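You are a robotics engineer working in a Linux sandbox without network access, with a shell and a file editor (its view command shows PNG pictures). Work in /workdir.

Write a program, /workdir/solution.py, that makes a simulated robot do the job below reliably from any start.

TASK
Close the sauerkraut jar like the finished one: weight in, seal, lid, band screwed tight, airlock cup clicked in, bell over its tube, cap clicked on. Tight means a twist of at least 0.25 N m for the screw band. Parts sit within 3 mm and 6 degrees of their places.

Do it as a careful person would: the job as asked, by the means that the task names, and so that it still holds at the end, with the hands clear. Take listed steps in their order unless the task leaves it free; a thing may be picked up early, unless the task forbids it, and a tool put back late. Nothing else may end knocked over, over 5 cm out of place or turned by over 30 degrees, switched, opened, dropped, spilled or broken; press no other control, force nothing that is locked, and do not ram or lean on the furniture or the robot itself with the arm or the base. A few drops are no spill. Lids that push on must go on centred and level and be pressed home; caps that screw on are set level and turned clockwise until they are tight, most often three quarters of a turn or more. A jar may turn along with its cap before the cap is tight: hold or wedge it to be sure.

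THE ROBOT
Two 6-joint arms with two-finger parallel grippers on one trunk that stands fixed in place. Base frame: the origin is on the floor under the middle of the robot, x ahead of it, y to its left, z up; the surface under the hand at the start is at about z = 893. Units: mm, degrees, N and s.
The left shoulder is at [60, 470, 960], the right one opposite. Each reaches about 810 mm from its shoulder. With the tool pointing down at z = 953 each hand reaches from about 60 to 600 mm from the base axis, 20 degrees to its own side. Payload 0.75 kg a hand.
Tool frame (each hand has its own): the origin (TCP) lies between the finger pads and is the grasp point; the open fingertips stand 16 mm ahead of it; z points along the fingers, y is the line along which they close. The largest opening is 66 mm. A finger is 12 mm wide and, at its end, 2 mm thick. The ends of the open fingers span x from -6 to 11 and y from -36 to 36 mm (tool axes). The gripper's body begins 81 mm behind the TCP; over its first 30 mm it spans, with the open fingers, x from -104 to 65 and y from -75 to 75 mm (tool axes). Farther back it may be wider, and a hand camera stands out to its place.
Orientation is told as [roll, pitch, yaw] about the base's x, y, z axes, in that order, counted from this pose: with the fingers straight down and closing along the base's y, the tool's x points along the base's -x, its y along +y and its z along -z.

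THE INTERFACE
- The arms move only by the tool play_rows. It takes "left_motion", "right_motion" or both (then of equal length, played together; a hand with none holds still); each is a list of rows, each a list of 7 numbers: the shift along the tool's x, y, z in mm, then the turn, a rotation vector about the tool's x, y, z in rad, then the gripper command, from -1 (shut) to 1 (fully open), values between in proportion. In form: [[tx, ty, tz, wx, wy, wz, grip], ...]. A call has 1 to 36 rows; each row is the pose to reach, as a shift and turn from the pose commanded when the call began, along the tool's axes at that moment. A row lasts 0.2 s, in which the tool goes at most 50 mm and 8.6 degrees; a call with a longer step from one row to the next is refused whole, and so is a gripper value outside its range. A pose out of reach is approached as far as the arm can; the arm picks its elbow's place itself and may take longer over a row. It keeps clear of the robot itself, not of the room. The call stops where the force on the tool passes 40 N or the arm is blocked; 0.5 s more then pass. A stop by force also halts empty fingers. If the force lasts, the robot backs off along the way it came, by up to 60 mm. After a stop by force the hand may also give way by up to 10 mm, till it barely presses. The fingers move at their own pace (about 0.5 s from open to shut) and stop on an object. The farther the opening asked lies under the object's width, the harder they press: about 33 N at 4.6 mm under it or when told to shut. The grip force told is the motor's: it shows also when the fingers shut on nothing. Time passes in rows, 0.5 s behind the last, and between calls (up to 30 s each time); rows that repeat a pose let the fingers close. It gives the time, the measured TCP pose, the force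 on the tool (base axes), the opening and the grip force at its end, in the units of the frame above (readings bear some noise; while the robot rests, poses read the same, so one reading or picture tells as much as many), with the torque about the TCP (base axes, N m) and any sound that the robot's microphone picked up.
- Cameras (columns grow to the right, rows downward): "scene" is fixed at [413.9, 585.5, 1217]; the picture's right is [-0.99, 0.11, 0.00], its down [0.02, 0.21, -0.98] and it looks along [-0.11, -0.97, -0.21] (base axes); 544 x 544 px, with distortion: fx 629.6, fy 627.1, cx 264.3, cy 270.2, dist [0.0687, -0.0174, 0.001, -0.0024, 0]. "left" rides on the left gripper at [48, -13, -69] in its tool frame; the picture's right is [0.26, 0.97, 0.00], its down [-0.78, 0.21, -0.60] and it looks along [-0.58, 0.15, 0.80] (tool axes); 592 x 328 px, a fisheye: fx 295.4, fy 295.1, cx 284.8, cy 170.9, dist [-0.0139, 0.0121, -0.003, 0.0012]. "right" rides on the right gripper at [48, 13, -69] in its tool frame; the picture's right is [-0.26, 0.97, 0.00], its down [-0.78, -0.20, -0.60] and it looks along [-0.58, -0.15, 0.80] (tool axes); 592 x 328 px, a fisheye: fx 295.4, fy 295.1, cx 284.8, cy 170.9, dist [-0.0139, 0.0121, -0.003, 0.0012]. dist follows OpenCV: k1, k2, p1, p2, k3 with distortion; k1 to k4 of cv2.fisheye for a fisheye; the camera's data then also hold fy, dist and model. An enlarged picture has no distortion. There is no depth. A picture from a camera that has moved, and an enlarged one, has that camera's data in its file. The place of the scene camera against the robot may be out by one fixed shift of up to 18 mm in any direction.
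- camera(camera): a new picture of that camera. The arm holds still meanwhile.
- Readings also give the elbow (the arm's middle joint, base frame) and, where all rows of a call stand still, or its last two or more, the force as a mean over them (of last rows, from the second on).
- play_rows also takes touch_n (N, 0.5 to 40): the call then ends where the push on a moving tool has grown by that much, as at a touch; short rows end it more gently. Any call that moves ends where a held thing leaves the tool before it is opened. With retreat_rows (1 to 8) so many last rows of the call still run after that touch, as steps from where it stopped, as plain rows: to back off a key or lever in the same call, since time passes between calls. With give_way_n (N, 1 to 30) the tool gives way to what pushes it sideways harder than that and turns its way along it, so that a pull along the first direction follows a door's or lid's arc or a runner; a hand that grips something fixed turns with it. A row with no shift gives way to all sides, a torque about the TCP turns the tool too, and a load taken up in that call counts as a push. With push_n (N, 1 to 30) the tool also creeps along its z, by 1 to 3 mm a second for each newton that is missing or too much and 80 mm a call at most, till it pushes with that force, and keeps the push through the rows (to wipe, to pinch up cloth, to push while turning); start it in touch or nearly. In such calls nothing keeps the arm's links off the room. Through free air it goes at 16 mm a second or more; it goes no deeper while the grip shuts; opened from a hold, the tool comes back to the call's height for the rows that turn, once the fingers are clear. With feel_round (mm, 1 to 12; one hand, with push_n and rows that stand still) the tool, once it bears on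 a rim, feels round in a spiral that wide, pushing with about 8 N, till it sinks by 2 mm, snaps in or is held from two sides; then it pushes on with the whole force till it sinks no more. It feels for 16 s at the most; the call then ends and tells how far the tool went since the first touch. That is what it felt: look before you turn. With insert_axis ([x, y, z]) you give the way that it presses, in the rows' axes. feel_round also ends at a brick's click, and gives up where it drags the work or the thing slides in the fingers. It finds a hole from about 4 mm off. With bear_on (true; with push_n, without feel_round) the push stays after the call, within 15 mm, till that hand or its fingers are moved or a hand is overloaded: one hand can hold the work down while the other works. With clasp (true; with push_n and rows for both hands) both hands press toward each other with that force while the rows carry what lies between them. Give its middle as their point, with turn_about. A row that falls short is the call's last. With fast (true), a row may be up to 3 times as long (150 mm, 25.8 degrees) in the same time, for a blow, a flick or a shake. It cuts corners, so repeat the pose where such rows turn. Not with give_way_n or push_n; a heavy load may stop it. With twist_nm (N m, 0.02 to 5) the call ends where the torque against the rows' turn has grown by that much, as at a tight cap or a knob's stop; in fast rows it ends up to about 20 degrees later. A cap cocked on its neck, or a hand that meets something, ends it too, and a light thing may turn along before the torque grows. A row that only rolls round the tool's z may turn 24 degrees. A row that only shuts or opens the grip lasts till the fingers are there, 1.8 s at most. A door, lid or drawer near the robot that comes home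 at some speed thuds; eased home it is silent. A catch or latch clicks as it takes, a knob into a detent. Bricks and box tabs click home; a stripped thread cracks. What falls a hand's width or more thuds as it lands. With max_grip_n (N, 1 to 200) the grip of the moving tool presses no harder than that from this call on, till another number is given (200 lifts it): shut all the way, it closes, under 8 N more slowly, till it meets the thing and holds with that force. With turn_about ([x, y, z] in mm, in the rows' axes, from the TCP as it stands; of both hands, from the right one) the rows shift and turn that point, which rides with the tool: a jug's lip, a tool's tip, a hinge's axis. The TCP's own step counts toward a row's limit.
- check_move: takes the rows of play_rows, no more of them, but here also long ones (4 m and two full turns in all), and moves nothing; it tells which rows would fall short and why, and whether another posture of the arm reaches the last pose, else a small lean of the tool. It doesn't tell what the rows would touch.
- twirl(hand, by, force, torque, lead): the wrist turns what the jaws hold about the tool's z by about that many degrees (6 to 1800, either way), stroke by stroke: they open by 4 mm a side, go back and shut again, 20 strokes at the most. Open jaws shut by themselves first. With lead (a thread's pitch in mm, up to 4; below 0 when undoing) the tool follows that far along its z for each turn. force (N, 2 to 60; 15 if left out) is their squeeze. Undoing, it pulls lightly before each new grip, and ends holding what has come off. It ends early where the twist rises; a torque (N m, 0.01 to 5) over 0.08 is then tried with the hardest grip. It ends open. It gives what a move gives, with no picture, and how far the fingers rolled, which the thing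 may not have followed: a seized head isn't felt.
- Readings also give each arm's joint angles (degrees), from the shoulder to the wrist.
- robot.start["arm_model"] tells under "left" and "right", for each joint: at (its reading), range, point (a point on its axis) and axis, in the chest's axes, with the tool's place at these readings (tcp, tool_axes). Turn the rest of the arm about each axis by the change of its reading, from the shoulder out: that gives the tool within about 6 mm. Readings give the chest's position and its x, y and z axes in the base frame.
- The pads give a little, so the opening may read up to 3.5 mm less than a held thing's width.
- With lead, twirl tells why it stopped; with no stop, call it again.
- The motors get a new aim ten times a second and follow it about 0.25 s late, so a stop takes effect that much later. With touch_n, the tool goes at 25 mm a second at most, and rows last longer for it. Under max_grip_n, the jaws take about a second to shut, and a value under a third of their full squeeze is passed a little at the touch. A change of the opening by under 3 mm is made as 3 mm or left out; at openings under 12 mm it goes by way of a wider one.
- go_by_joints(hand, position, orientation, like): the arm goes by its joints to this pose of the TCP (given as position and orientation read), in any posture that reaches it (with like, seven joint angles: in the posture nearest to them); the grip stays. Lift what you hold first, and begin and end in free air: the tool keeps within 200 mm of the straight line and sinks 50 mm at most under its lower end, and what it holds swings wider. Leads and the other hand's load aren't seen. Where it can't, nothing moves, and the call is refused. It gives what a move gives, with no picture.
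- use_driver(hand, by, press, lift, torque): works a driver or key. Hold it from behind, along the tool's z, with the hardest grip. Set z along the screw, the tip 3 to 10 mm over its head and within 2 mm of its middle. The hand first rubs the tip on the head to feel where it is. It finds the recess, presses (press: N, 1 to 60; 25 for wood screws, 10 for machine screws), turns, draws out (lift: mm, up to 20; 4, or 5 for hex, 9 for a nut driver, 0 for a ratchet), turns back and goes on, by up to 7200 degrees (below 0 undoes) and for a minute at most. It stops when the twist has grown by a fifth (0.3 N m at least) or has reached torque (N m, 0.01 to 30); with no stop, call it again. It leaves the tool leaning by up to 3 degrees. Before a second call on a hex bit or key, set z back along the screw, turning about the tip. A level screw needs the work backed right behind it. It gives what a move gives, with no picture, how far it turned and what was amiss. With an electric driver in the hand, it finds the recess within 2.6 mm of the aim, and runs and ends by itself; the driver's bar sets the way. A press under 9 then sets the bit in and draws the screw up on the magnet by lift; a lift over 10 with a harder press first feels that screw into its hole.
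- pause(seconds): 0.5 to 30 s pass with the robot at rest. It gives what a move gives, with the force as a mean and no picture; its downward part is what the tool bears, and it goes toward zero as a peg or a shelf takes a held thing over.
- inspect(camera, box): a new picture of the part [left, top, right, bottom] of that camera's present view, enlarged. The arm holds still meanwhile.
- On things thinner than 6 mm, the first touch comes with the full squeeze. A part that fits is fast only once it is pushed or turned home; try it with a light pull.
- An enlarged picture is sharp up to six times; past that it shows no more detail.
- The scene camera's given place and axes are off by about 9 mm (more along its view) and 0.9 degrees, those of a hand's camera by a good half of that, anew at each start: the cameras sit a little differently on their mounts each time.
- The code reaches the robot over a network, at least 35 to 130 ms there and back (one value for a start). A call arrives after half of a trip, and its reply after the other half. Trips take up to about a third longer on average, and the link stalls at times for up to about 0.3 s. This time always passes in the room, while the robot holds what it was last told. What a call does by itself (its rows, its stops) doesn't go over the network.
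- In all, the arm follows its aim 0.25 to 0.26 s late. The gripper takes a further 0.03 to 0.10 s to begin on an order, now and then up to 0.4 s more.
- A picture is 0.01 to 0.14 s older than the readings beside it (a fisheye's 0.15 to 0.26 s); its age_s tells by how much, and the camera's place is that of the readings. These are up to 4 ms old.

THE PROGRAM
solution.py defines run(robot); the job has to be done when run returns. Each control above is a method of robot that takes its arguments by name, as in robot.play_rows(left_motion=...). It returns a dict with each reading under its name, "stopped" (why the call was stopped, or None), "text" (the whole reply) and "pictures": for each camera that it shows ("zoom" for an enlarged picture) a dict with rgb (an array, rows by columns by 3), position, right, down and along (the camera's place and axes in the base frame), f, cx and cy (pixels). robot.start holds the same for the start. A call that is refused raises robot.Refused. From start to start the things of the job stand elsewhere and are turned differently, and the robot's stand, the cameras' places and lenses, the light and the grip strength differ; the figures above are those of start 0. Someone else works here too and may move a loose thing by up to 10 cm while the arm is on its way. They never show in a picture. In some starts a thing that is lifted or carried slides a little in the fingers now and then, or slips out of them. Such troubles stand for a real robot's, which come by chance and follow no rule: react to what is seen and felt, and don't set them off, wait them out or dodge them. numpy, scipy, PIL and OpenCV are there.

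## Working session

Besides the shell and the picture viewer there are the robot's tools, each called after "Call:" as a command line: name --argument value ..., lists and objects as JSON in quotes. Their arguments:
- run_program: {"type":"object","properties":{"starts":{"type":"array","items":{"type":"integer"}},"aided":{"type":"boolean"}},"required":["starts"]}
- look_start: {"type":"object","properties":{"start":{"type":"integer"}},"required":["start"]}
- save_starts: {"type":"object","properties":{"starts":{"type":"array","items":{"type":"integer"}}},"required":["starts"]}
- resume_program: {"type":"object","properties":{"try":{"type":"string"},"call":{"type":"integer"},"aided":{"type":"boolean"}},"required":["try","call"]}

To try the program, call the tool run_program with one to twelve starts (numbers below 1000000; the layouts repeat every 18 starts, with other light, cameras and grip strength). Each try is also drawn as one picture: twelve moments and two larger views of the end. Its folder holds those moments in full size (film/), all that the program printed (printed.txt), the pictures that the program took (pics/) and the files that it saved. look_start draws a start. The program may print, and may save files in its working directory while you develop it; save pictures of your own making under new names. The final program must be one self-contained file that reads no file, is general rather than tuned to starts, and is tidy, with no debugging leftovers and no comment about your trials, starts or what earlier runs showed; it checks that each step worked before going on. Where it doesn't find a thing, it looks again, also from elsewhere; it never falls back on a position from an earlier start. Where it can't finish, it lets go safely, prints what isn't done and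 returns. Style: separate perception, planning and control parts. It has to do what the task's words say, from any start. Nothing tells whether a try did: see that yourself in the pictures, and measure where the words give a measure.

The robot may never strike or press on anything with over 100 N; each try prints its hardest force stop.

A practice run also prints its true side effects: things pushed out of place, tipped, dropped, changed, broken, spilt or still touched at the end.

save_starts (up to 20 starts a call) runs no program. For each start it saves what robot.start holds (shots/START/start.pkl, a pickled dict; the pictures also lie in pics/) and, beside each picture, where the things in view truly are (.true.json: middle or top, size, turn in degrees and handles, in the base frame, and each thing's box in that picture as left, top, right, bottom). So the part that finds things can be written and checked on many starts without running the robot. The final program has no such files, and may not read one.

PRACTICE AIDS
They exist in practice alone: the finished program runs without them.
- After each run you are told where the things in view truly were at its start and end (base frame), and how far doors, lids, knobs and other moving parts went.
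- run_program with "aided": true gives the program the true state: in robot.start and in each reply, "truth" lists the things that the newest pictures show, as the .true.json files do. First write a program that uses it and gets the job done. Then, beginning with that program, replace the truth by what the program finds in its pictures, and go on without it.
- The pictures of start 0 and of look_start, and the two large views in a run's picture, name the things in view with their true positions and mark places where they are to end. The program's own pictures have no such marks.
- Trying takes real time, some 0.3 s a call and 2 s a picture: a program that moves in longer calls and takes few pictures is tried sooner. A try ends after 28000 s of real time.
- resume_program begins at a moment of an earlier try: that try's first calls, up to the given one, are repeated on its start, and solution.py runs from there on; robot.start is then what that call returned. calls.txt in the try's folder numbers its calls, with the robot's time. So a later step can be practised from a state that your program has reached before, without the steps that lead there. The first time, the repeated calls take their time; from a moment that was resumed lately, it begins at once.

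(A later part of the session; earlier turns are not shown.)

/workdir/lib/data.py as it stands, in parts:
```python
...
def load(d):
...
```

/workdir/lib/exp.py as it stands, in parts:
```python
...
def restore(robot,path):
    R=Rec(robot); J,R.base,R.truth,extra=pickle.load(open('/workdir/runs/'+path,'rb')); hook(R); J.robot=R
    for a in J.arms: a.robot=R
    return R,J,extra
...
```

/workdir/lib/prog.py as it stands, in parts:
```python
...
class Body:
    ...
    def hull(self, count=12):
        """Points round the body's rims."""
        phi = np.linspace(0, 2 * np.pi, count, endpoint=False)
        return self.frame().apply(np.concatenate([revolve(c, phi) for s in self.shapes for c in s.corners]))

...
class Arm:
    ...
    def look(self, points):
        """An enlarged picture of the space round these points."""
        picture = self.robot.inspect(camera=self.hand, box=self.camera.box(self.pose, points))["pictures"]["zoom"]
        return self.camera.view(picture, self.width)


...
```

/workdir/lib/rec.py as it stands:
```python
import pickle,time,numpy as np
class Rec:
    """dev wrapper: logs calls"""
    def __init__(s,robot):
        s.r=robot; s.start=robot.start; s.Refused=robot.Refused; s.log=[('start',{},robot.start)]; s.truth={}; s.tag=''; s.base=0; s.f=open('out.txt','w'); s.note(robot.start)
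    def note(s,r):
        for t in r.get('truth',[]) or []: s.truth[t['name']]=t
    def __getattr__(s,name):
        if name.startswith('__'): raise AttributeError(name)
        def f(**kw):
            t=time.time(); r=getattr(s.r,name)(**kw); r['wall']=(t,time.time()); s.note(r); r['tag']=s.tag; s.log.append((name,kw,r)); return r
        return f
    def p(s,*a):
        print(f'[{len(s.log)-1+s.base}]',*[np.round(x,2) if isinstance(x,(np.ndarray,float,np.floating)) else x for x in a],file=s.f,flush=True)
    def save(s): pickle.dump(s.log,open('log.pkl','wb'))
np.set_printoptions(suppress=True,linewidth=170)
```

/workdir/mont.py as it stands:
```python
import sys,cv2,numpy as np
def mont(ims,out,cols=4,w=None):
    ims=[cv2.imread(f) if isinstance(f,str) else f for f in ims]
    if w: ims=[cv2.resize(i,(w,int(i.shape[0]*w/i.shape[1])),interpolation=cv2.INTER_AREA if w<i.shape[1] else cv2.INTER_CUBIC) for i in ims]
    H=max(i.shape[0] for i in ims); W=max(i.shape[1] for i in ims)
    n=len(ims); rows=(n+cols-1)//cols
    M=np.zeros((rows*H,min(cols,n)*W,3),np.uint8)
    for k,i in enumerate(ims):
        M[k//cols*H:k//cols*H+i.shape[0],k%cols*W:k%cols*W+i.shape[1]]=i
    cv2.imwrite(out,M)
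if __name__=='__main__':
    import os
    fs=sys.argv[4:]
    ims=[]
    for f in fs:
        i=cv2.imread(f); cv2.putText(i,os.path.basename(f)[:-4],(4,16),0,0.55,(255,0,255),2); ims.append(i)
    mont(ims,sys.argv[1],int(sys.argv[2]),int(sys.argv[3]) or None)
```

```bash
cd /workdir; cat runs/014*/out.txt
```

```text
[194] aim band [0.19 2.88 0.4 ] tilt 0.22 sup 0.8 0.85 251 [0.11 0.08 0.17]
[195] [(np.float64(1.2982133305119874), -20, 90), (np.float64(2.6617732992947225), -30, 90), (np.float64(3.0191137957997456), -30, 85), (np.float64(3.199712907099317), -20, 85), (np.float64(3.534309791088043), -30, 80)]
[196] [  75.05   27.56  107.35 -133.62   54.37  149.25] [75.2, 27.4, 0.0, 107.4, -134.2, 54.6, 148.8]
[197] aim band [-0.15  0.63  0.08] tilt 0.41 sup 0.64 0.61 189 [0.35 0.21 0.2 ]
[198] aim jar [-2.6  -0.26 -0.45] tilt 0.55 sup 0.63 0.55 122 [0.62 0.35 0.31]
[200] aim band [-0.57  0.75  0.34] tilt 0.41 sup 0.71 0.59 219 [0.17 0.11 0.14]
[201] aim jar [ 0.56  0.51 -0.16] tilt 0.27 sup 0.78 0.63 119 [0.34 0.2  0.22]
[211] 0.64
[212] holder 53.0 31.8
[214]   TRUE jar [425. 112.] z [  0. 125.] tilt 0 yaw -101.0
[214]   TRUE band [0. 0.] z [119. 138.] tilt 0 yaw -145.0
[216] aim band [-0.58  0.21 -0.86] tilt 0.4 sup 0.78 0.85 311 [0.07 0.04 0.15]
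[223] settle 0.7
[223]   TRUE band [0. 0.] z [119. 138.] tilt 0 yaw -145.0
[223]   TRUE jar [425. 112.] z [  0. 125.] tilt 0 yaw -101.0
[223] CHECKPOINT around 223
[225]    rel 44.0 jar -101.0 [425.0, 112.0, 955.0] 0 band [1013.0, 1032.0] lid [1016.0, 1039.0]
[226] turn 0 60.5 None [-0.07, -0.22, 0.09] [-3.2, 1.9, 0.1] -9.32 [-0.07  0.27  0.64] [-0.11, 0.05, 0.18]
[227]    rel 73.0 jar -101.0 [425.0, 112.0, 956.0] 0 band [1012.0, 1031.0] lid [1016.0, 1039.0]
[228] turn 1 60.5 None [0.13, 0.03, 0.08] [4.6, -4.7, 0.5] -40.31 [0.63 0.27 0.35] [-0.11, 0.05, 0.18]
[229]    rel 104.0 jar -101.0 [426.0, 112.0, 956.0] 0 band [1012.0, 1031.0] lid [1016.0, 1039.0]
[230] turn 2 60.5 None [0.35, 0.2, 0.11] [15.5, -13.9, 4.9] -69.94 [0.43 0.58 0.05] [-0.11, 0.05, 0.18]
[231]    rel 134.0 jar -101.0 [425.0, 113.0, 956.0] 0 band [1012.0, 1031.0] lid [1016.0, 1039.0]
[232] turn 3 60.5 None [0.27, 0.3, 0.03] [12.8, -11.0, 8.1] -100.08 [ 0.54  0.48 -0.46] [-0.11, 0.05, 0.18]
[233]    rel 164.0 jar -101.0 [425.0, 113.0, 955.0] 0 band [1011.0, 1030.0] lid [1016.0, 1039.0]
[234] turn 4 60.5 None [-0.4, -0.18, 0.05] [-13.3, 12.3, -6.7] -129.72 [ 0.54  0.17 -0.56] [-0.11, 0.05, 0.18]
[235]    rel 194.0 jar -101.0 [425.0, 113.0, 956.0] 0 band [1011.0, 1030.0] lid [1016.0, 1039.0]
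[236] turn 5 60.5 None [0.21, 0.19, 0.05] [11.8, -11.1, 4.3] -160.07 [ 0.44 -0.13 -0.84] [-0.11, 0.05, 0.18]
[237]    rel 224.0 jar -101.0 [425.0, 113.0, 956.0] 0 band [1011.0, 1030.0] lid [1016.0, 1039.0]
[237] CHECKPOINT end 237
```

```bash
cd /workdir; cat > timing.py <<'E'
import pickle,sys,collections
L=pickle.load(open(sys.argv[1]+'/log.pkl','rb'))[1:]
T=collections.Counter();N=collections.Counter()
for a,b in zip(L,L[1:]): T['compute']+=b[2]['wall'][0]-a[2]['wall'][1]
for n,k,r in L: T[n]+=r['wall'][1]-r['wall'][0];N[n]+=1
t=[r['time_s'] for n,k,r in L if 'time_s' in r]
print({k:(round(v),N[k]) for k,v in T.items()},'sim',t[-1]-t[0])
E
python3 timing.py runs/014_start3; ls runs/014_start3/pics | head -40 | tr '\n' ' '; cd runs/014_start3; python3 ../../mont.py /workdir/v/m.png 4 450 ov/197* ov/198* ov/201* pics/*scene.png $(ls pics/*zoom.png | sed -n 6p)  film/$(ls film | tail -1)
cd /workdir; cat > solution.py <<'E'
import sys; sys.path.insert(0,'/workdir/lib')
from exp import *
def run(robot):
    R,J,x=restore(robot,'014_start3/ck_end.pkl'); arm,hd=J.arms; P=x['P']; b=x['b']
    try:
        def peek():
            arm.look(b.hull()); t=R.truth; R.p('   rel',(t['sauerkraut jar']['yaw']-t['screw band']['yaw'])%360,'jar',t['sauerkraut jar']['yaw'],t['sauerkraut jar']['centre'],t['sauerkraut jar']['tilt'],'band',t['screw band']['foot_top_z'],'lid',t['airlock lid']['foot_top_z'],t['jar seal']['foot_top_z'])
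        for k,(by,tq) in enumerate(((120,.05),(120,.05),(200,.3),(200,.3),(60,.5),(60,.8),(60,1.2))):
            r=R.twirl(hand='left',by=by,force=20,torque=tq,lead=3); arm.reply=r; R.p(tq,[l for l in r['text'].split('\n') if not l.startswith(('right','chest','left_e','left_c','left_f'))]); peek()
    finally: R.save()
E
```

```text
{'compute': (2, 0), 'inspect': (14, 14), 'play_rows': (78, 29), 'camera': (1, 1)} sim 55.5
226_zoom.json 226_zoom.png 227_zoom.json 227_zoom.png 230_zoom.json 230_zoom.png 231_zoom.json 231_zoom.png 233_zoom.json 233_zoom.png 234_zoom.json 234_zoom.png 248_zoom.json 248_zoom.png 249_scene.json 249_scene.png 251_zoom.json 251_zoom.png 260_zoom.json 260_zoom.png 263_zoom.json 263_zoom.png 265_zoom.json 265_zoom.png 267_zoom.json 267_zoom.png 269_zoom.json 269_zoom.png 271_zoom.json 271_zoom.png 273_zoom.json 273_zoom.png 
```

View /workdir/v/m.png

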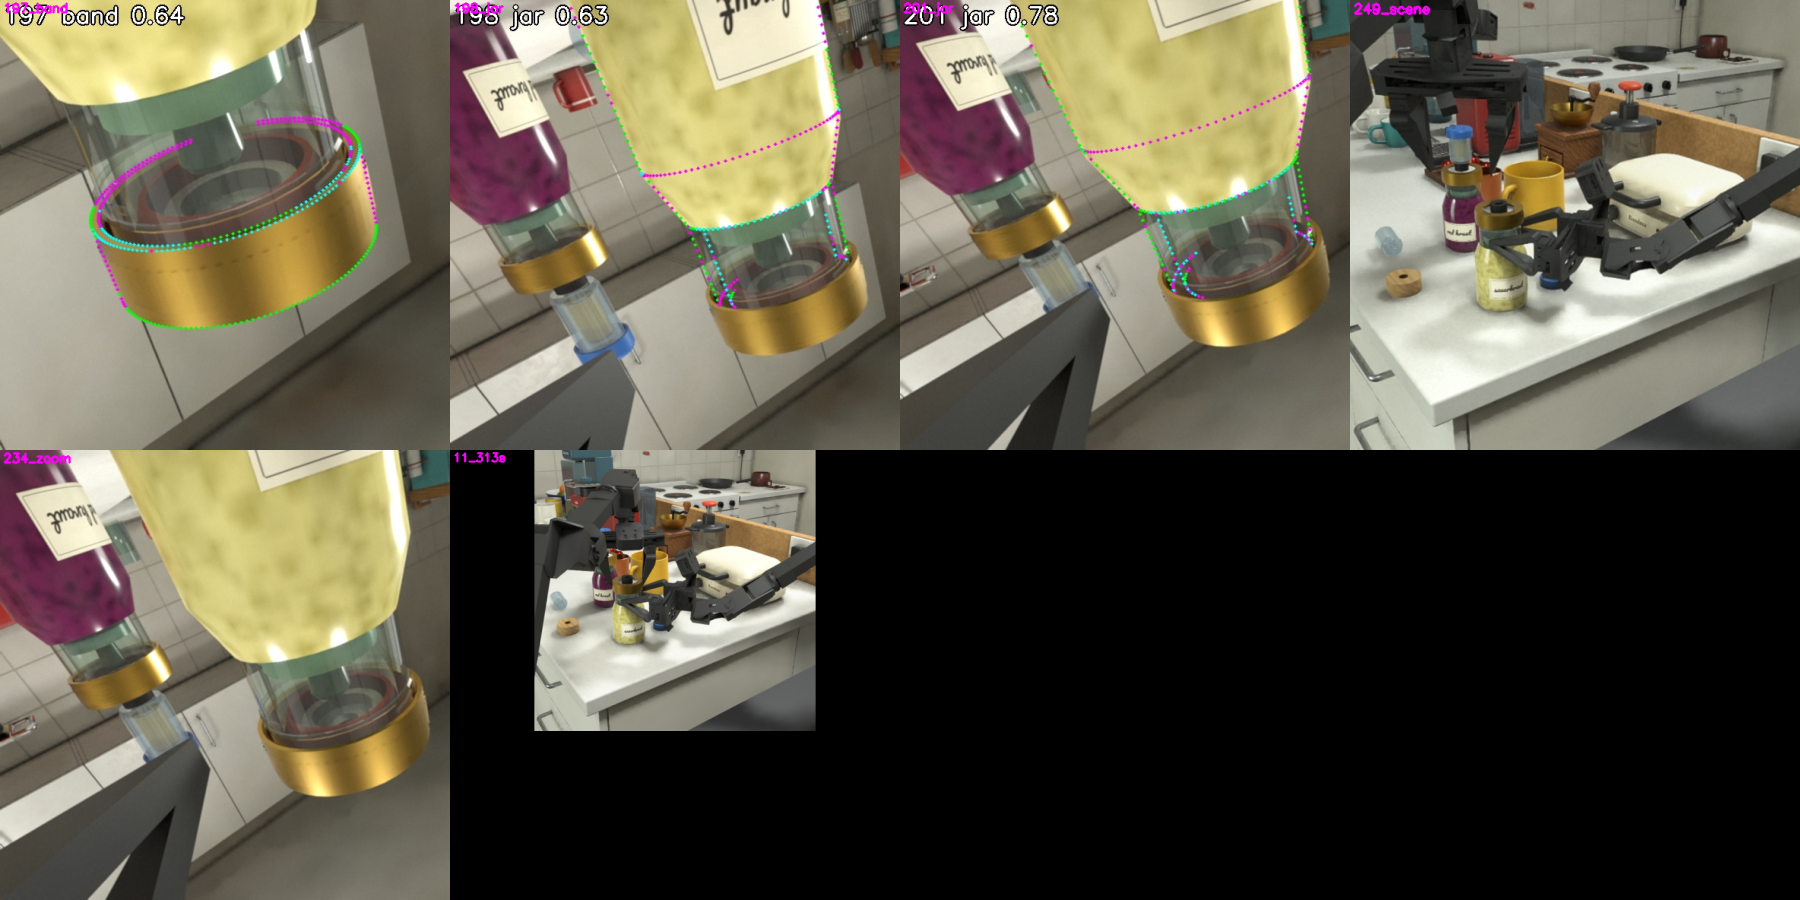

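```bash
cd /workdir; head -3 runs/014_start3/calls.txt | cut -c1-150; tail -2 runs/014_start3/calls.txt | cut -c1-150;  tail -1 runs/012_start3/calls.txt | cut -c1-150; wc -l runs/01[24]*/calls.txt
```

```text
1 4.0 s play_rows
2 6.8 s play_rows
3 6.9 s inspect
236 313.1 s play_rows
237 313.2 s inspect
193 255.3 s inspect
 193 runs/012_start3/calls.txt
 237 runs/014_start3/calls.txt
 430 total
```

Call:
resume_program --try "014_start3" --call 237 --aided true

```text
start 3: the program ran to its end; ended at 351 s after 14 calls; force stops 0; side effects: pk jar is still touched; picture: runs/015_start3/film.png
truly, at the start (base frame, mm): sauerkraut jar middle [422.0, 113.0, 955.0], turned -100.0 degrees; pickle weight middle [326.0, 250.0, 906.0], turned -129.0 degrees; jar seal middle [331.0, 138.0, 898.0], turned -113.0 degrees; airlock lid middle [383.0, -54.0, 904.0], turned -52.0 degrees; airlock bell middle [478.0, -59.0, 908.0], turned 94.0 degrees; screw band middle [441.0, 209.0, 902.0], turned -158.0 degrees; airlock cup middle [660.0, 183.0, 910.0], turned -98.0 degrees; dust cap middle [427.0, 27.0, 899.0], turned 156.0 degrees; waffle iron lid middle [470.0, -248.0, 982.0], turned to -0.0 degrees (shut 0.0, open 100.0); waffle iron dial middle [528.0, -162.0, 929.0], turned to 0.0 degrees (shut 0.0, open 90.0); airlock stand middle [532.0, 210.0, 903.0], turned -180.0 degrees; waffle iron middle [470.0, -265.0, 929.0], turned -180.0 degrees; finished kraut jar middle [620.0, 70.0, 992.0], turned -135.0 degrees; batter jug middle [634.0, -59.0, 943.0], turned 110.0 degrees
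truly, at the end (base frame, mm): sauerkraut jar middle [425.0, 112.0, 955.0], turned -101.0 degrees; pickle weight middle [427.0, 113.0, 996.0], turned -140.0 degrees; jar seal middle [425.0, 113.0, 1017.0], turned -113.0 degrees; airlock lid middle [424.0, 113.0, 1027.0], turned -34.0 degrees; airlock bell middle [478.0, -59.0, 908.0], turned 94.0 degrees; screw band middle [425.0, 112.0, 1020.0], turned 35.0 degrees; airlock cup middle [660.0, 183.0, 910.0], turned -98.0 degrees; dust cap middle [427.0, 27.0, 899.0], turned 156.0 degrees; airlock stand middle [532.0, 210.0, 903.0], turned -180.0 degrees; finished kraut jar middle [620.0, 70.0, 992.0], turned -135.0 degrees; top baking drawer middle [540.0, 56.0, 743.0], slid to 0.0 (shut 0.0, open 392.0); batter jug middle [634.0, -59.0, 943.0], turned 110.0 degrees; waffle iron dial middle [528.0, -162.0, 929.0], turned to 0.0 degrees (shut 0.0, open 90.0); waffle iron lid middle [470.0, -248.0, 982.0], turned to -0.0 degrees (shut 0.0, open 100.0); waffle iron middle [470.0, -265.0, 929.0], turned -180.0 degrees; bean measure middle [809.0, -60.0, 923.0], turned 0.0 degrees
truly, parts that move: waffle iron lid turns from 0 (shut) to 100 (open) degrees: -0 at the start, -0 to -0 on the way, -0 at the end; waffle iron dial turns from 0 (shut) to 90 (open) degrees: 0 at the start, 0 to 0 on the way, 0 at the end; top baking drawer slides from 0 (shut) to 392 (open) mm: 0 at the start, 0 to 0 on the way, 0 at the end
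```

```bash
cd /workdir; cat runs/015*/out.txt; python3 timing.py runs/015_start3
```

```text
[238] 0.05 ['time_s: 335.8', 'left_position: [423.9, 113.1, 1078.8]', 'left_orientation: [0.5, 0.0, 140.3]', 'left_wrist_torque: [-0.12, -0.26, 0.01]', 'left_grip_width: 65.9', 'left_joint angles: [44.3, 39.3, 0.0, 26.3, 0.5, 114.3, -175.3]', 'stopped: the force on the tool changed by as much as was asked; the commanded pose is now the measured one', 'fingers rolled: 0.0', 'strokes: 0']
[239]    rel 224.0 jar -101.0 [425.0, 113.0, 955.0] 0 band [1011.0, 1030.0] lid [1016.0, 1039.0] [1011.0, 1022.0]
[240] 0.05 ['time_s: 340.1', 'left_position: [424.4, 113.3, 1074.8]', 'left_orientation: [0.2, 0.0, 140.3]', 'left_mean force: [1.05, -0.95, -1.45]', 'left_wrist_torque: [0.03, -0.08, -0.01]', 'left_grip_width: 0.0', 'left_joint angles: [44.3, 38.6, 0.0, 28.5, 0.3, 112.8, -175.3]', 'fingers rolled: 0.0', 'strokes: 0', 'stopped: the jaws are shut, and hold nothing']
[241]    rel 224.0 jar -101.0 [425.0, 113.0, 955.0] 0 band [1011.0, 1030.0] lid [1016.0, 1039.0] [1011.0, 1022.0]
[242] 0.3 ['time_s: 342.3', 'left_position: [424.3, 113.2, 1075.3]', 'left_orientation: [0.3, 0.1, 140.3]', 'left_mean force: [1.63, -1.52, -1.28]', 'left_wrist_torque: [-0.01, -0.07, 0.02]', 'left_grip_width: 0.0', 'left_joint angles: [44.3, 38.5, 0.0, 28.5, 0.3, 112.8, -175.3]', 'fingers rolled: 0.0', 'strokes: 0', 'stopped: the jaws are shut, and hold nothing']
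[243]    rel 224.0 jar -101.0 [425.0, 113.0, 955.0] 0 band [1011.0, 1030.0] lid [1016.0, 1039.0] [1011.0, 1022.0]
[244] 0.3 ['time_s: 344.5', 'left_position: [424.3, 113.1, 1075.4]', 'left_orientation: [0.3, 0.1, 140.3]', 'left_mean force: [1.69, -1.64, -0.62]', 'left_wrist_torque: [0.03, -0.08, 0.03]', 'left_grip_width: 0.0', 'left_joint angles: [44.3, 38.5, 0.0, 28.5, 0.3, 112.8, -175.3]', 'fingers rolled: 0.0', 'strokes: 0', 'stopped: the jaws are shut, and hold nothing']
[245]    rel 224.0 jar -101.0 [425.0, 113.0, 955.0] 0 band [1011.0, 1030.0] lid [1016.0, 1039.0] [1011.0, 1022.0]
[246] 0.5 ['time_s: 346.7', 'left_position: [424.2, 113.1, 1075.8]', 'left_orientation: [0.3, 0.2, 140.3]', 'left_mean force: [2.04, -1.69, -0.73]', 'left_wrist_torque: [-0.01, -0.07, 0.0]', 'left_grip_width: 0.0', 'left_joint angles: [44.3, 38.5, 0.0, 28.5, 0.3, 112.8, -175.3]', 'fingers rolled: 0.0', 'strokes: 0', 'stopped: the jaws are shut, and hold nothing']
[247]    rel 224.0 jar -101.0 [425.0, 113.0, 955.0] 0 band [1011.0, 1030.0] lid [1016.0, 1039.0] [1011.0, 1022.0]
[248] 0.8 ['time_s: 348.9', 'left_position: [424.2, 112.9, 1076.0]', 'left_orientation: [0.3, 0.2, 140.3]', 'left_mean force: [1.85, -1.7, -0.34]', 'left_wrist_torque: [0.04, -0.08, -0.02]', 'left_grip_width: 0.0', 'left_joint angles: [44.3, 38.4, 0.0, 28.4, 0.3, 112.8, -175.3]', 'fingers rolled: 0.0', 'strokes: 0', 'stopped: the jaws are shut, and hold nothing']
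[249]    rel 224.0 jar -101.0 [425.0, 113.0, 955.0] 0 band [1011.0, 1030.0] lid [1016.0, 1039.0] [1011.0, 1022.0]
[250] 1.2 ['time_s: 351.1', 'left_position: [424.2, 112.9, 1076.3]', 'left_orientation: [0.3, 0.2, 140.3]', 'left_mean force: [2.17, -1.81, -0.2]', 'left_wrist_torque: [0.03, -0.07, 0.03]', 'left_grip_width: 0.0', 'left_joint angles: [44.3, 38.4, 0.0, 28.4, 0.3, 112.8, -175.3]', 'fingers rolled: 0.0', 'strokes: 0', 'stopped: the jaws are shut, and hold nothing']
[251]    rel 224.0 jar -101.0 [425.0, 112.0, 955.0] 0 band [1011.0, 1030.0] lid [1016.0, 1039.0] [1011.0, 1022.0]
{'compute': (0, 0), 'twirl': (57, 7), 'inspect': (6, 7)} sim 15.300000000000011
```

```bash
cd /workdir; wc -l src/*.py lib/*.py solution.py; cat src/a_geometry.py src/b_models.py
```

```text
   272 src/a_geometry.py
    61 src/b_models.py
   363 src/c_perception.py
   171 src/d_planning.py
   148 src/e_control.py
   160 src/f_task.py
    19 lib/campose.py
   250 lib/core.py
    29 lib/data.py
    40 lib/dev.py
    55 lib/dev2.py
    55 lib/exp.py
  1175 lib/prog.py
    16 lib/rec.py
    33 lib/shapes.py
    31 lib/truth.py
   193 lib/vis.py
    10 solution.py
  3081 total
import cv2
import numpy as np
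from scipy import ndimage
from scipy.spatial import ConvexHull
from scipy.spatial.transform import Rotation

UP = np.array([0.0, 0.0, 1.0])
TOOL_DOWN = np.diag([-1.0, 1.0, -1.0])


# ================================================================ geometry

def unit(v):
    v = np.asarray(v, float)
    return v / np.maximum(np.linalg.norm(v, axis=-1, keepdims=True), 1e-12)


def turn(rotvec):
    return cv2.Rodrigues(np.asarray(rotvec, float))[0]


def turn_of(matrix):
    return Rotation.from_matrix(matrix).as_rotvec()


def spin(axis, degrees):
    return turn(np.asarray(axis, float) * np.radians(degrees))


def angle_between(a, b):
    return float(np.degrees(np.arccos(np.clip(unit(a) @ unit(b), -1, 1))))


def shortest_turn(a, b):
    """The rotation that takes direction a to direction b."""
    return spin(unit(np.cross(a, b)), angle_between(a, b))


def across(axis):
    """Two unit vectors square to an axis."""
    u = unit(np.cross(axis, np.eye(3)[np.argmin(np.abs(axis))]))
    return u, np.cross(axis, u)


def level(heading):
    """The level direction with this heading (degrees from the base's x)."""
    return np.array([np.cos(np.radians(heading)), np.sin(np.radians(heading)), 0.0])


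def heading_of(v):
    return float(np.degrees(np.arctan2(v[1], v[0])))


def tool_axes(heading, lean, roll=0.0):
    """Axes of a tool that leans from the vertical toward a heading and is rolled about itself."""
    return spin(UP, heading) @ spin((0, -1, 0), lean) @ TOOL_DOWN @ spin(UP, roll)


class Pose:
    """A rigid frame: position p and axes R (as columns)."""

    def __init__(self, p=(0, 0, 0), R=np.eye(3)):
        self.p, self.R = np.array(p, float), np.array(R, float)

    def __matmul__(self, other):
        return Pose(self.p + self.R @ other.p, self.R @ other.R)

    def inverse(self):
        return Pose(-self.R.T @ self.p, self.R.T)

    def apply(self, points):
        return np.asarray(points, float) @ self.R.T + self.p

    def local(self, points):
        return (np.asarray(points, float) - self.p) @ self.R

    def shifted(self, shift):
        return Pose(self.p + shift, self.R)

    def turned(self, R, about):
        return Pose(about + R @ (self.p - about), R @ self.R)

    def toward(self, other, share):
        return Pose(self.p + share * (other.p - self.p), self.R @ turn(share * turn_of(self.R.T @ other.R)))

    def gap(self, other):
        """Distance (mm) and angle (degrees) to another pose."""
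        cosine = (np.sum(self.R * other.R) - 1) / 2
        return float(np.linalg.norm(other.p - self.p)), float(np.degrees(np.arccos(np.clip(cosine, -1, 1))))


def read_pose(reply, hand):
    R = Rotation.from_euler("xyz", reply[hand + "_orientation"], degrees=True).as_matrix()
    return Pose(reply[hand + "_position"], R @ TOOL_DOWN)


def camera_pose(picture):
    axes = np.array([picture["right"], picture["down"], picture["along"]], float).T
    return Pose(picture["position"], Rotation.from_matrix(axes).as_matrix())


class Kinematics:
    """One arm: waist, shoulder, elbow and a three-joint wrist."""

    def __init__(self, start, hand):
        model = start["arm_model"][hand]
        chest = Pose(start["chest position"], np.array(start["chest axes"]).T)
        self.joints = [i for i, (low, high) in enumerate(model["range"]) if high > low]
        self.range = np.array(model["range"])[self.joints]
        self.points = chest.apply(np.array(model["point"])[self.joints])
        self.axes = unit(np.array(model["axis"])[self.joints] @ chest.R.T)
        self.tool = read_pose(start, hand)
        self.points, self.axes, self.tool = self.chain(-np.array(model["at"])[self.joints])
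        self.shoulder = self.points[1]
        self.wrist = self.tool.local(self.points[4])
        self.ahead = unit(np.cross(self.axes[1], UP))
        self.aside = np.cross(self.axes[0], self.ahead)
        upper, fore = self.points[2] - self.points[1], self.points[4] - self.points[2]
        self.lengths = np.linalg.norm(upper), np.linalg.norm(fore)
        self.slopes = np.arctan2(upper[2], upper @ self.ahead), np.arctan2(fore[2], fore @ self.ahead)
        self.wrist_axes = np.array([np.cross(self.axes[4], self.axes[3]), self.axes[4], self.axes[3]])
        self.span = sum(self.lengths)

    def chain(self, angles):
        """The joints' points and axes and the tool's pose at these angles."""
        frame, points, axes = Pose(), [], []
        for point, axis, angle in zip(self.points, self.axes, angles):
            points.append(frame.apply(point))
            axes.append(frame.R @ axis)
            R = spin(axis, angle)
            frame = frame @ Pose(point - R @ point, R)
        return np.array(points), np.array(axes), frame @ self.tool

    def pose(self, angles):
        return self.chain(angles)[2]

    def rates(self, angles):
        """Shift (mm) and turn (degrees) of the tool per degree of each joint."""
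        points, axes, tool = self.chain(angles)
        return np.r_[np.radians(np.cross(axes, tool.p - points)).T, axes.T]

    def solve(self, pose):
        """Joint angles (elbow up, wrist bent down) for a pose, and the reach to spare (mm)."""
        to_wrist = pose.apply(self.wrist) - self.shoulder
        l1, l2 = self.lengths
        distance = np.linalg.norm(to_wrist)
        d = min(max(distance, 100), self.span - 1e-3)
        waist = np.arctan2(self.aside @ to_wrist, self.ahead @ to_wrist)
        rise = np.arcsin(to_wrist[2] / distance)
        shoulder = self.slopes[0] - rise - np.arccos((l1 * l1 + d * d - l2 * l2) / (2 * l1 * d))
        elbow = self.slopes[1] - rise + np.arccos((l2 * l2 + d * d - l1 * l1) / (2 * l2 * d)) - shoulder
        rest = (turn(self.axes[0] * waist) @ turn(self.axes[1] * (shoulder + elbow))).T @ pose.R @ self.tool.R.T
        m = self.wrist_axes @ rest @ self.wrist_axes.T
        wrist = [np.arctan2(m[1, 2], m[0, 2]), np.arccos(min(max(m[2, 2], -1), 1)),
                 np.arctan2(m[2, 1], -m[2, 0]) * np.sign(self.axes[5] @ self.axes[3])]
        return np.degrees([waist, shoulder, elbow, *wrist]), self.span - distance

    def ease(self, pose):
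        """How far (mm or degrees) a pose is from the arm's limits; below zero it is out of reach."""
        angles, spare = self.solve(pose)
        return min(spare - 4, angles[4] - 14, np.min(angles - self.range[:, 0]) - 4, np.min(self.range[:, 1] - angles) - 4)


class Shape:
    """A body of revolution, given by its section: (radius, height) corners, anticlockwise."""

    def __init__(self, corners, colours, clear=False):
        self.corners = np.array(corners, float)
        self.colours = [colours] * len(corners) if isinstance(colours, str) else list(colours)
        self.clear = clear
        self.ends = np.roll(self.corners, -1, axis=0)
        run = self.ends - self.corners
        self.normals = unit(np.c_[run[:, 1], -run[:, 0]])
        self.radius, self.height = self.corners.max(0)

    def hits(self, origins, directions):
        """For rays in the body's frame: the distance to the surface (inf if missed) and the face met."""
        o, d = np.broadcast_arrays(origins, directions)
        a, b = self.normals.T
        c = np.sum(self.normals * self.corners, axis=1)
        e, g = c - b * o[:, 2:], -b * d[:, 2:]
        qa = a * a * np.sum(d[:, :2] ** 2, 1, keepdims=True) - g * g
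        qb = a * a * np.sum(o[:, :2] * d[:, :2], 1, keepdims=True) - e * g
        qc = a * a * np.sum(o[:, :2] ** 2, 1, keepdims=True) - e * e
        square = np.where(np.abs(a) < 1e-9, 0.0, qb * qb - qa * qc)
        root = np.sqrt(np.maximum(square, 0))
        qa = np.where(np.abs(qa) < 1e-12, 1e-12, qa)
        low, high = np.minimum(self.corners, self.ends) - 1e-3, np.maximum(self.corners, self.ends) + 1e-3
        best = np.full(qa.shape, np.inf)
        for t in ((-qb - root) / qa, (-qb + root) / qa):
            r = np.hypot(o[:, :1] + t * d[:, :1], o[:, 1:2] + t * d[:, 1:2])
            z = o[:, 2:] + t * d[:, 2:]
            met = ((square >= 0) & (t > 0) & (r >= low[:, 0]) & (r <= high[:, 0]) & (z >= low[:, 1])
                   & (z <= high[:, 1]) & (np.abs(a * r + b * z - c) < 1e-2))
            best = np.where(met, np.minimum(best, t), best)
        return best.min(1), best.argmin(1)

    def edges(self, eye, step):
        """Points on the rims and flanks that face an eye: place, tangent, outward way, face, is-contour."""
        found = []
        for i, (corner, end, normal) in enumerate(zip(self.corners, self.ends, self.normals)):
            before = self.normals[i - 1]
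            if corner[0] > 0 and before @ normal < 0.97:
                phi = np.linspace(0, 2 * np.pi, max(12, int(2 * np.pi * corner[0] / step)), endpoint=False)
                points = revolve(corner, phi)
                facing = [np.sum(revolve(n, phi) * (eye - points), 1) > 0 for n in (before, normal)]
                convex = before[0] * normal[1] - before[1] * normal[0] > 0
                seen = (facing[0] | facing[1] if convex else facing[0] & facing[1]) | self.clear
                face = np.where(facing[1], i, (i - 1) % len(self.corners))
                parts = (points, revolve((1, 0), phi + np.pi / 2), revolve(unit(before + normal), phi), face,
                         (facing[0] != facing[1]) & convex, np.full(len(phi), i))
                found.append([part[seen] for part in parts])
            length = np.linalg.norm(end - corner)
            if corner[0] + end[0] > 0 and (normal[0] > 0.1 or self.clear and normal[0] < -0.1) and length > step:
                cosine = (corner[0] - normal[1] * (eye[2] - corner[1]) / normal[0]) / np.hypot(*eye[:2])
                count = int(length / step)
                section = corner + ((np.arange(count) + 0.5) / count)[:, None] * (end - corner)
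                for side in (-1, 1) if abs(cosine) < 1 else ():
                    phi = np.full(count, np.arctan2(eye[1], eye[0]) + side * np.arccos(cosine))
                    found.append([revolve(section.T, phi), revolve(unit(end - corner), phi), revolve(normal, phi),
                                  np.full(count, i), np.full(count, normal[0] > 0), np.full(count, -1 - i)])
        return [np.concatenate(part) for part in zip(*found)]

    def distance(self, points):
        """Distance of points (body frame) from the solid; zero inside."""
        flat = np.c_[np.hypot(points[:, 0], points[:, 1]), points[:, 2]][:, None]
        run = self.ends - self.corners
        share = np.clip(np.sum((flat - self.corners) * run, 2) / np.sum(run * run, 1), 0, 1)
        gap = np.linalg.norm(flat - self.corners - share[..., None] * run, axis=2).min(1)
        spans = (self.corners[:, 1] > flat[..., 1]) != (self.ends[:, 1] > flat[..., 1])
        crossing = self.corners[:, 0] + (flat[..., 1] - self.corners[:, 1]) * run[:, 0] / (run[:, 1] + 1e-12)
        return np.where(np.sum(spans & (crossing > flat[..., 0]), 1) % 2 == 1, -gap, gap)


def revolve(corner, phi):
    return np.stack(np.broadcast_arrays(corner[0] * np.cos(phi), corner[0] * np.sin(phi), corner[1]), -1)


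class Body:
    """Shapes on a common axis; base is the middle of the foot."""

    def __init__(self, shapes, base, axis=UP):
        self.shapes, self.base, self.axis = shapes, np.array(base, float), unit(axis)
        self.radius, self.height = max(s.radius for s in shapes), max(s.height for s in shapes)

    def frame(self):
        return Pose(self.base, np.array([*across(self.axis), self.axis]).T)

    def point(self, height):
        return self.base + height * self.axis

    def middle(self):
        return self.point(self.height / 2)

    def carried(self, pose):
        """The same body after the frame it is given in is placed at pose."""
        return Body(self.shapes, pose.apply(self.base), pose.R @ self.axis)

    def hull(self, count=12):
        """Points round the body's rims."""
        phi = np.linspace(0, 2 * np.pi, count, endpoint=False)
        return self.frame().apply(np.concatenate([revolve(c, phi) for s in self.shapes for c in s.corners]))

    def distance(self, points):
        local = self.frame().local(points)
        return np.min([shape.distance(local) for shape in self.shapes], axis=0)

    def depth(self, origins, directions):
        """How far rays go before an opaque part of the body stops them."""
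        frame = self.frame()
        o, d = frame.local(origins), directions @ frame.R
        return np.min([np.full(len(d), np.inf)] + [s.hits(o, d)[0] for s in self.shapes if not s.clear], axis=0)


# ================================================================ what the things look like

SHAPES = {
    "weight": [Shape([(0, 0), (17.7, 0), (20.5, 3), (20.5, 10), (6, 10), (7.5, 24), (6, 26), (0, 26)], "mint")],
    "seal": [Shape([(18.35, 0), (19.5, 0), (21.5, 3), (21.5, 7), (27, 7), (27, 9.5), (18.35, 9.5)], "red")],
    "lid": [Shape([(5.25, 0), (15, 0), (17.5, 3), (17.5, 5), (27, 5), (27, 8), (10.9, 8), (10.9, 22), (6.7, 22),
                   (5.25, 20.5)], ["white"] * 6 + ["black"] * 4)],
    "band": [Shape([(29.2, 0), (31.1, 0), (31.1, 19), (21, 19), (21, 17), (29.2, 17)], "gold")],
    "cup": [Shape([(0, 0), (3.3, 0), (4.85, 3), (4.85, 16.5), (14, 16.5), (17, 20), (17, 65), (0, 65)], "ice")],
    "bell": [Shape([(0, 0), (10.45, 0), (10.45, 28), (9, 31), (0, 31)], "yellow")],
    "cap": [Shape([(0, 0), (19.9, 0), (19.9, 9.8), (18.8, 12), (0, 12)], "blue")],
    "stand": [Shape([(6, 0), (24, 0), (24, 21), (6, 21)], "wood")],
    "jar": [Shape([(0, 0), (31, 0), (34.7, 4), (34.7, 70.5), (27.2, 91), (0, 91)], "kraut"),
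            Shape([(22.25, 91), (27, 91), (27, 125), (22.25, 125)], "glass", clear=True)],
}

# hue range (degrees), saturation range, value range
COLOURS = {
    "red": ((-14, 16), (0.45, 1), (0.08, 1)),
    "mint": ((115, 175), (0.14, 0.6), (0.12, 1)),
    "blue": ((205, 232), (0.45, 1), (0.12, 1)),
    "yellow": ((36, 58), (0.55, 1), (0.25, 1)),
    "gold": ((28, 54), (0.5, 1), (0.08, 1)),
    "wood": ((18, 40), (0.33, 0.7), (0.2, 1)),
    "kraut": ((48, 75), (0.25, 0.8), (0.15, 1)),
    "ice": ((170, 230), (0.07, 0.4), (0.25, 1)),
    "black": (None, (0, 0.5), (0, 0.27)),
    "white": (None, (0, 0.2), (0.4, 1)),
    "glass": (None, (0, 1), (0, 1)),
}

# One finger in the tool's frame, y counted outward from its pad.
FINGER_OUTLINE = np.array([(13.7, 14.2, -12), (7.9, 1.05, 17.4), (8.0, 0, 16), (-1.65, -0.1, 15.8), (-12.7, 3, -15)])
FINGER_BLOCK = np.array([(8.2, 0, 16), (-1.8, 0, 16), (8.2, 2, 16), (-1.8, 2, 16), (25, 6, -52), (-31, 6, -52),
                         (30, 27, -45), (-35, 27, -45), (30, 27, -80), (-35, 27, -80), (30, 7, -80), (-35, 7, -80)])
FINGERTIPS = np.array([3.2, 0.0, 16.0])
FULL_OPENING = 66.0


def both_fingers(points, opening):
    """Finger points on either side of the tool."""
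    return [(points + (0, opening / 2, 0)) * (1, side, 1) for side in (1, -1)]


def box_points(x, y, z, spacing=16):
    """Points on the faces of a box."""
    sides = [np.linspace(low, high, int(np.ceil((high - low) / spacing)) + 1) for low, high in (x, y, z)]
    grid = np.stack(np.meshgrid(*sides), -1).reshape(-1, 3)
    return grid[np.any((grid == grid.min(0)) | (grid == grid.max(0)), axis=1)]


# The gripper behind its fingers: rail, camera, bracket and motor.
HAND_POINTS = np.concatenate([
    box_points((-27, 29), (-75, 75), (-111, -81)), box_points((36, 66), (-27, 27), (-95, -66)),
    box_points((-104, -30), (-24, 24), (-125, -95)), box_points((-118, -60), (-24, 24), (-145, -108), 24),
    box_points((-35, 35), (-35, 35), (-230, -111), 24)])
FINGER_POINTS = np.concatenate([
    box_points((-1.8 - 0.38 * d, 8.2 + 0.24 * d), (0.1 * d, 1.5 + 0.44 * min(d, 58)), (16 - d, 16 - d), 12)
    for d in (0, 6, 13, 21, 30, 40, 52, 65, 80)])
```

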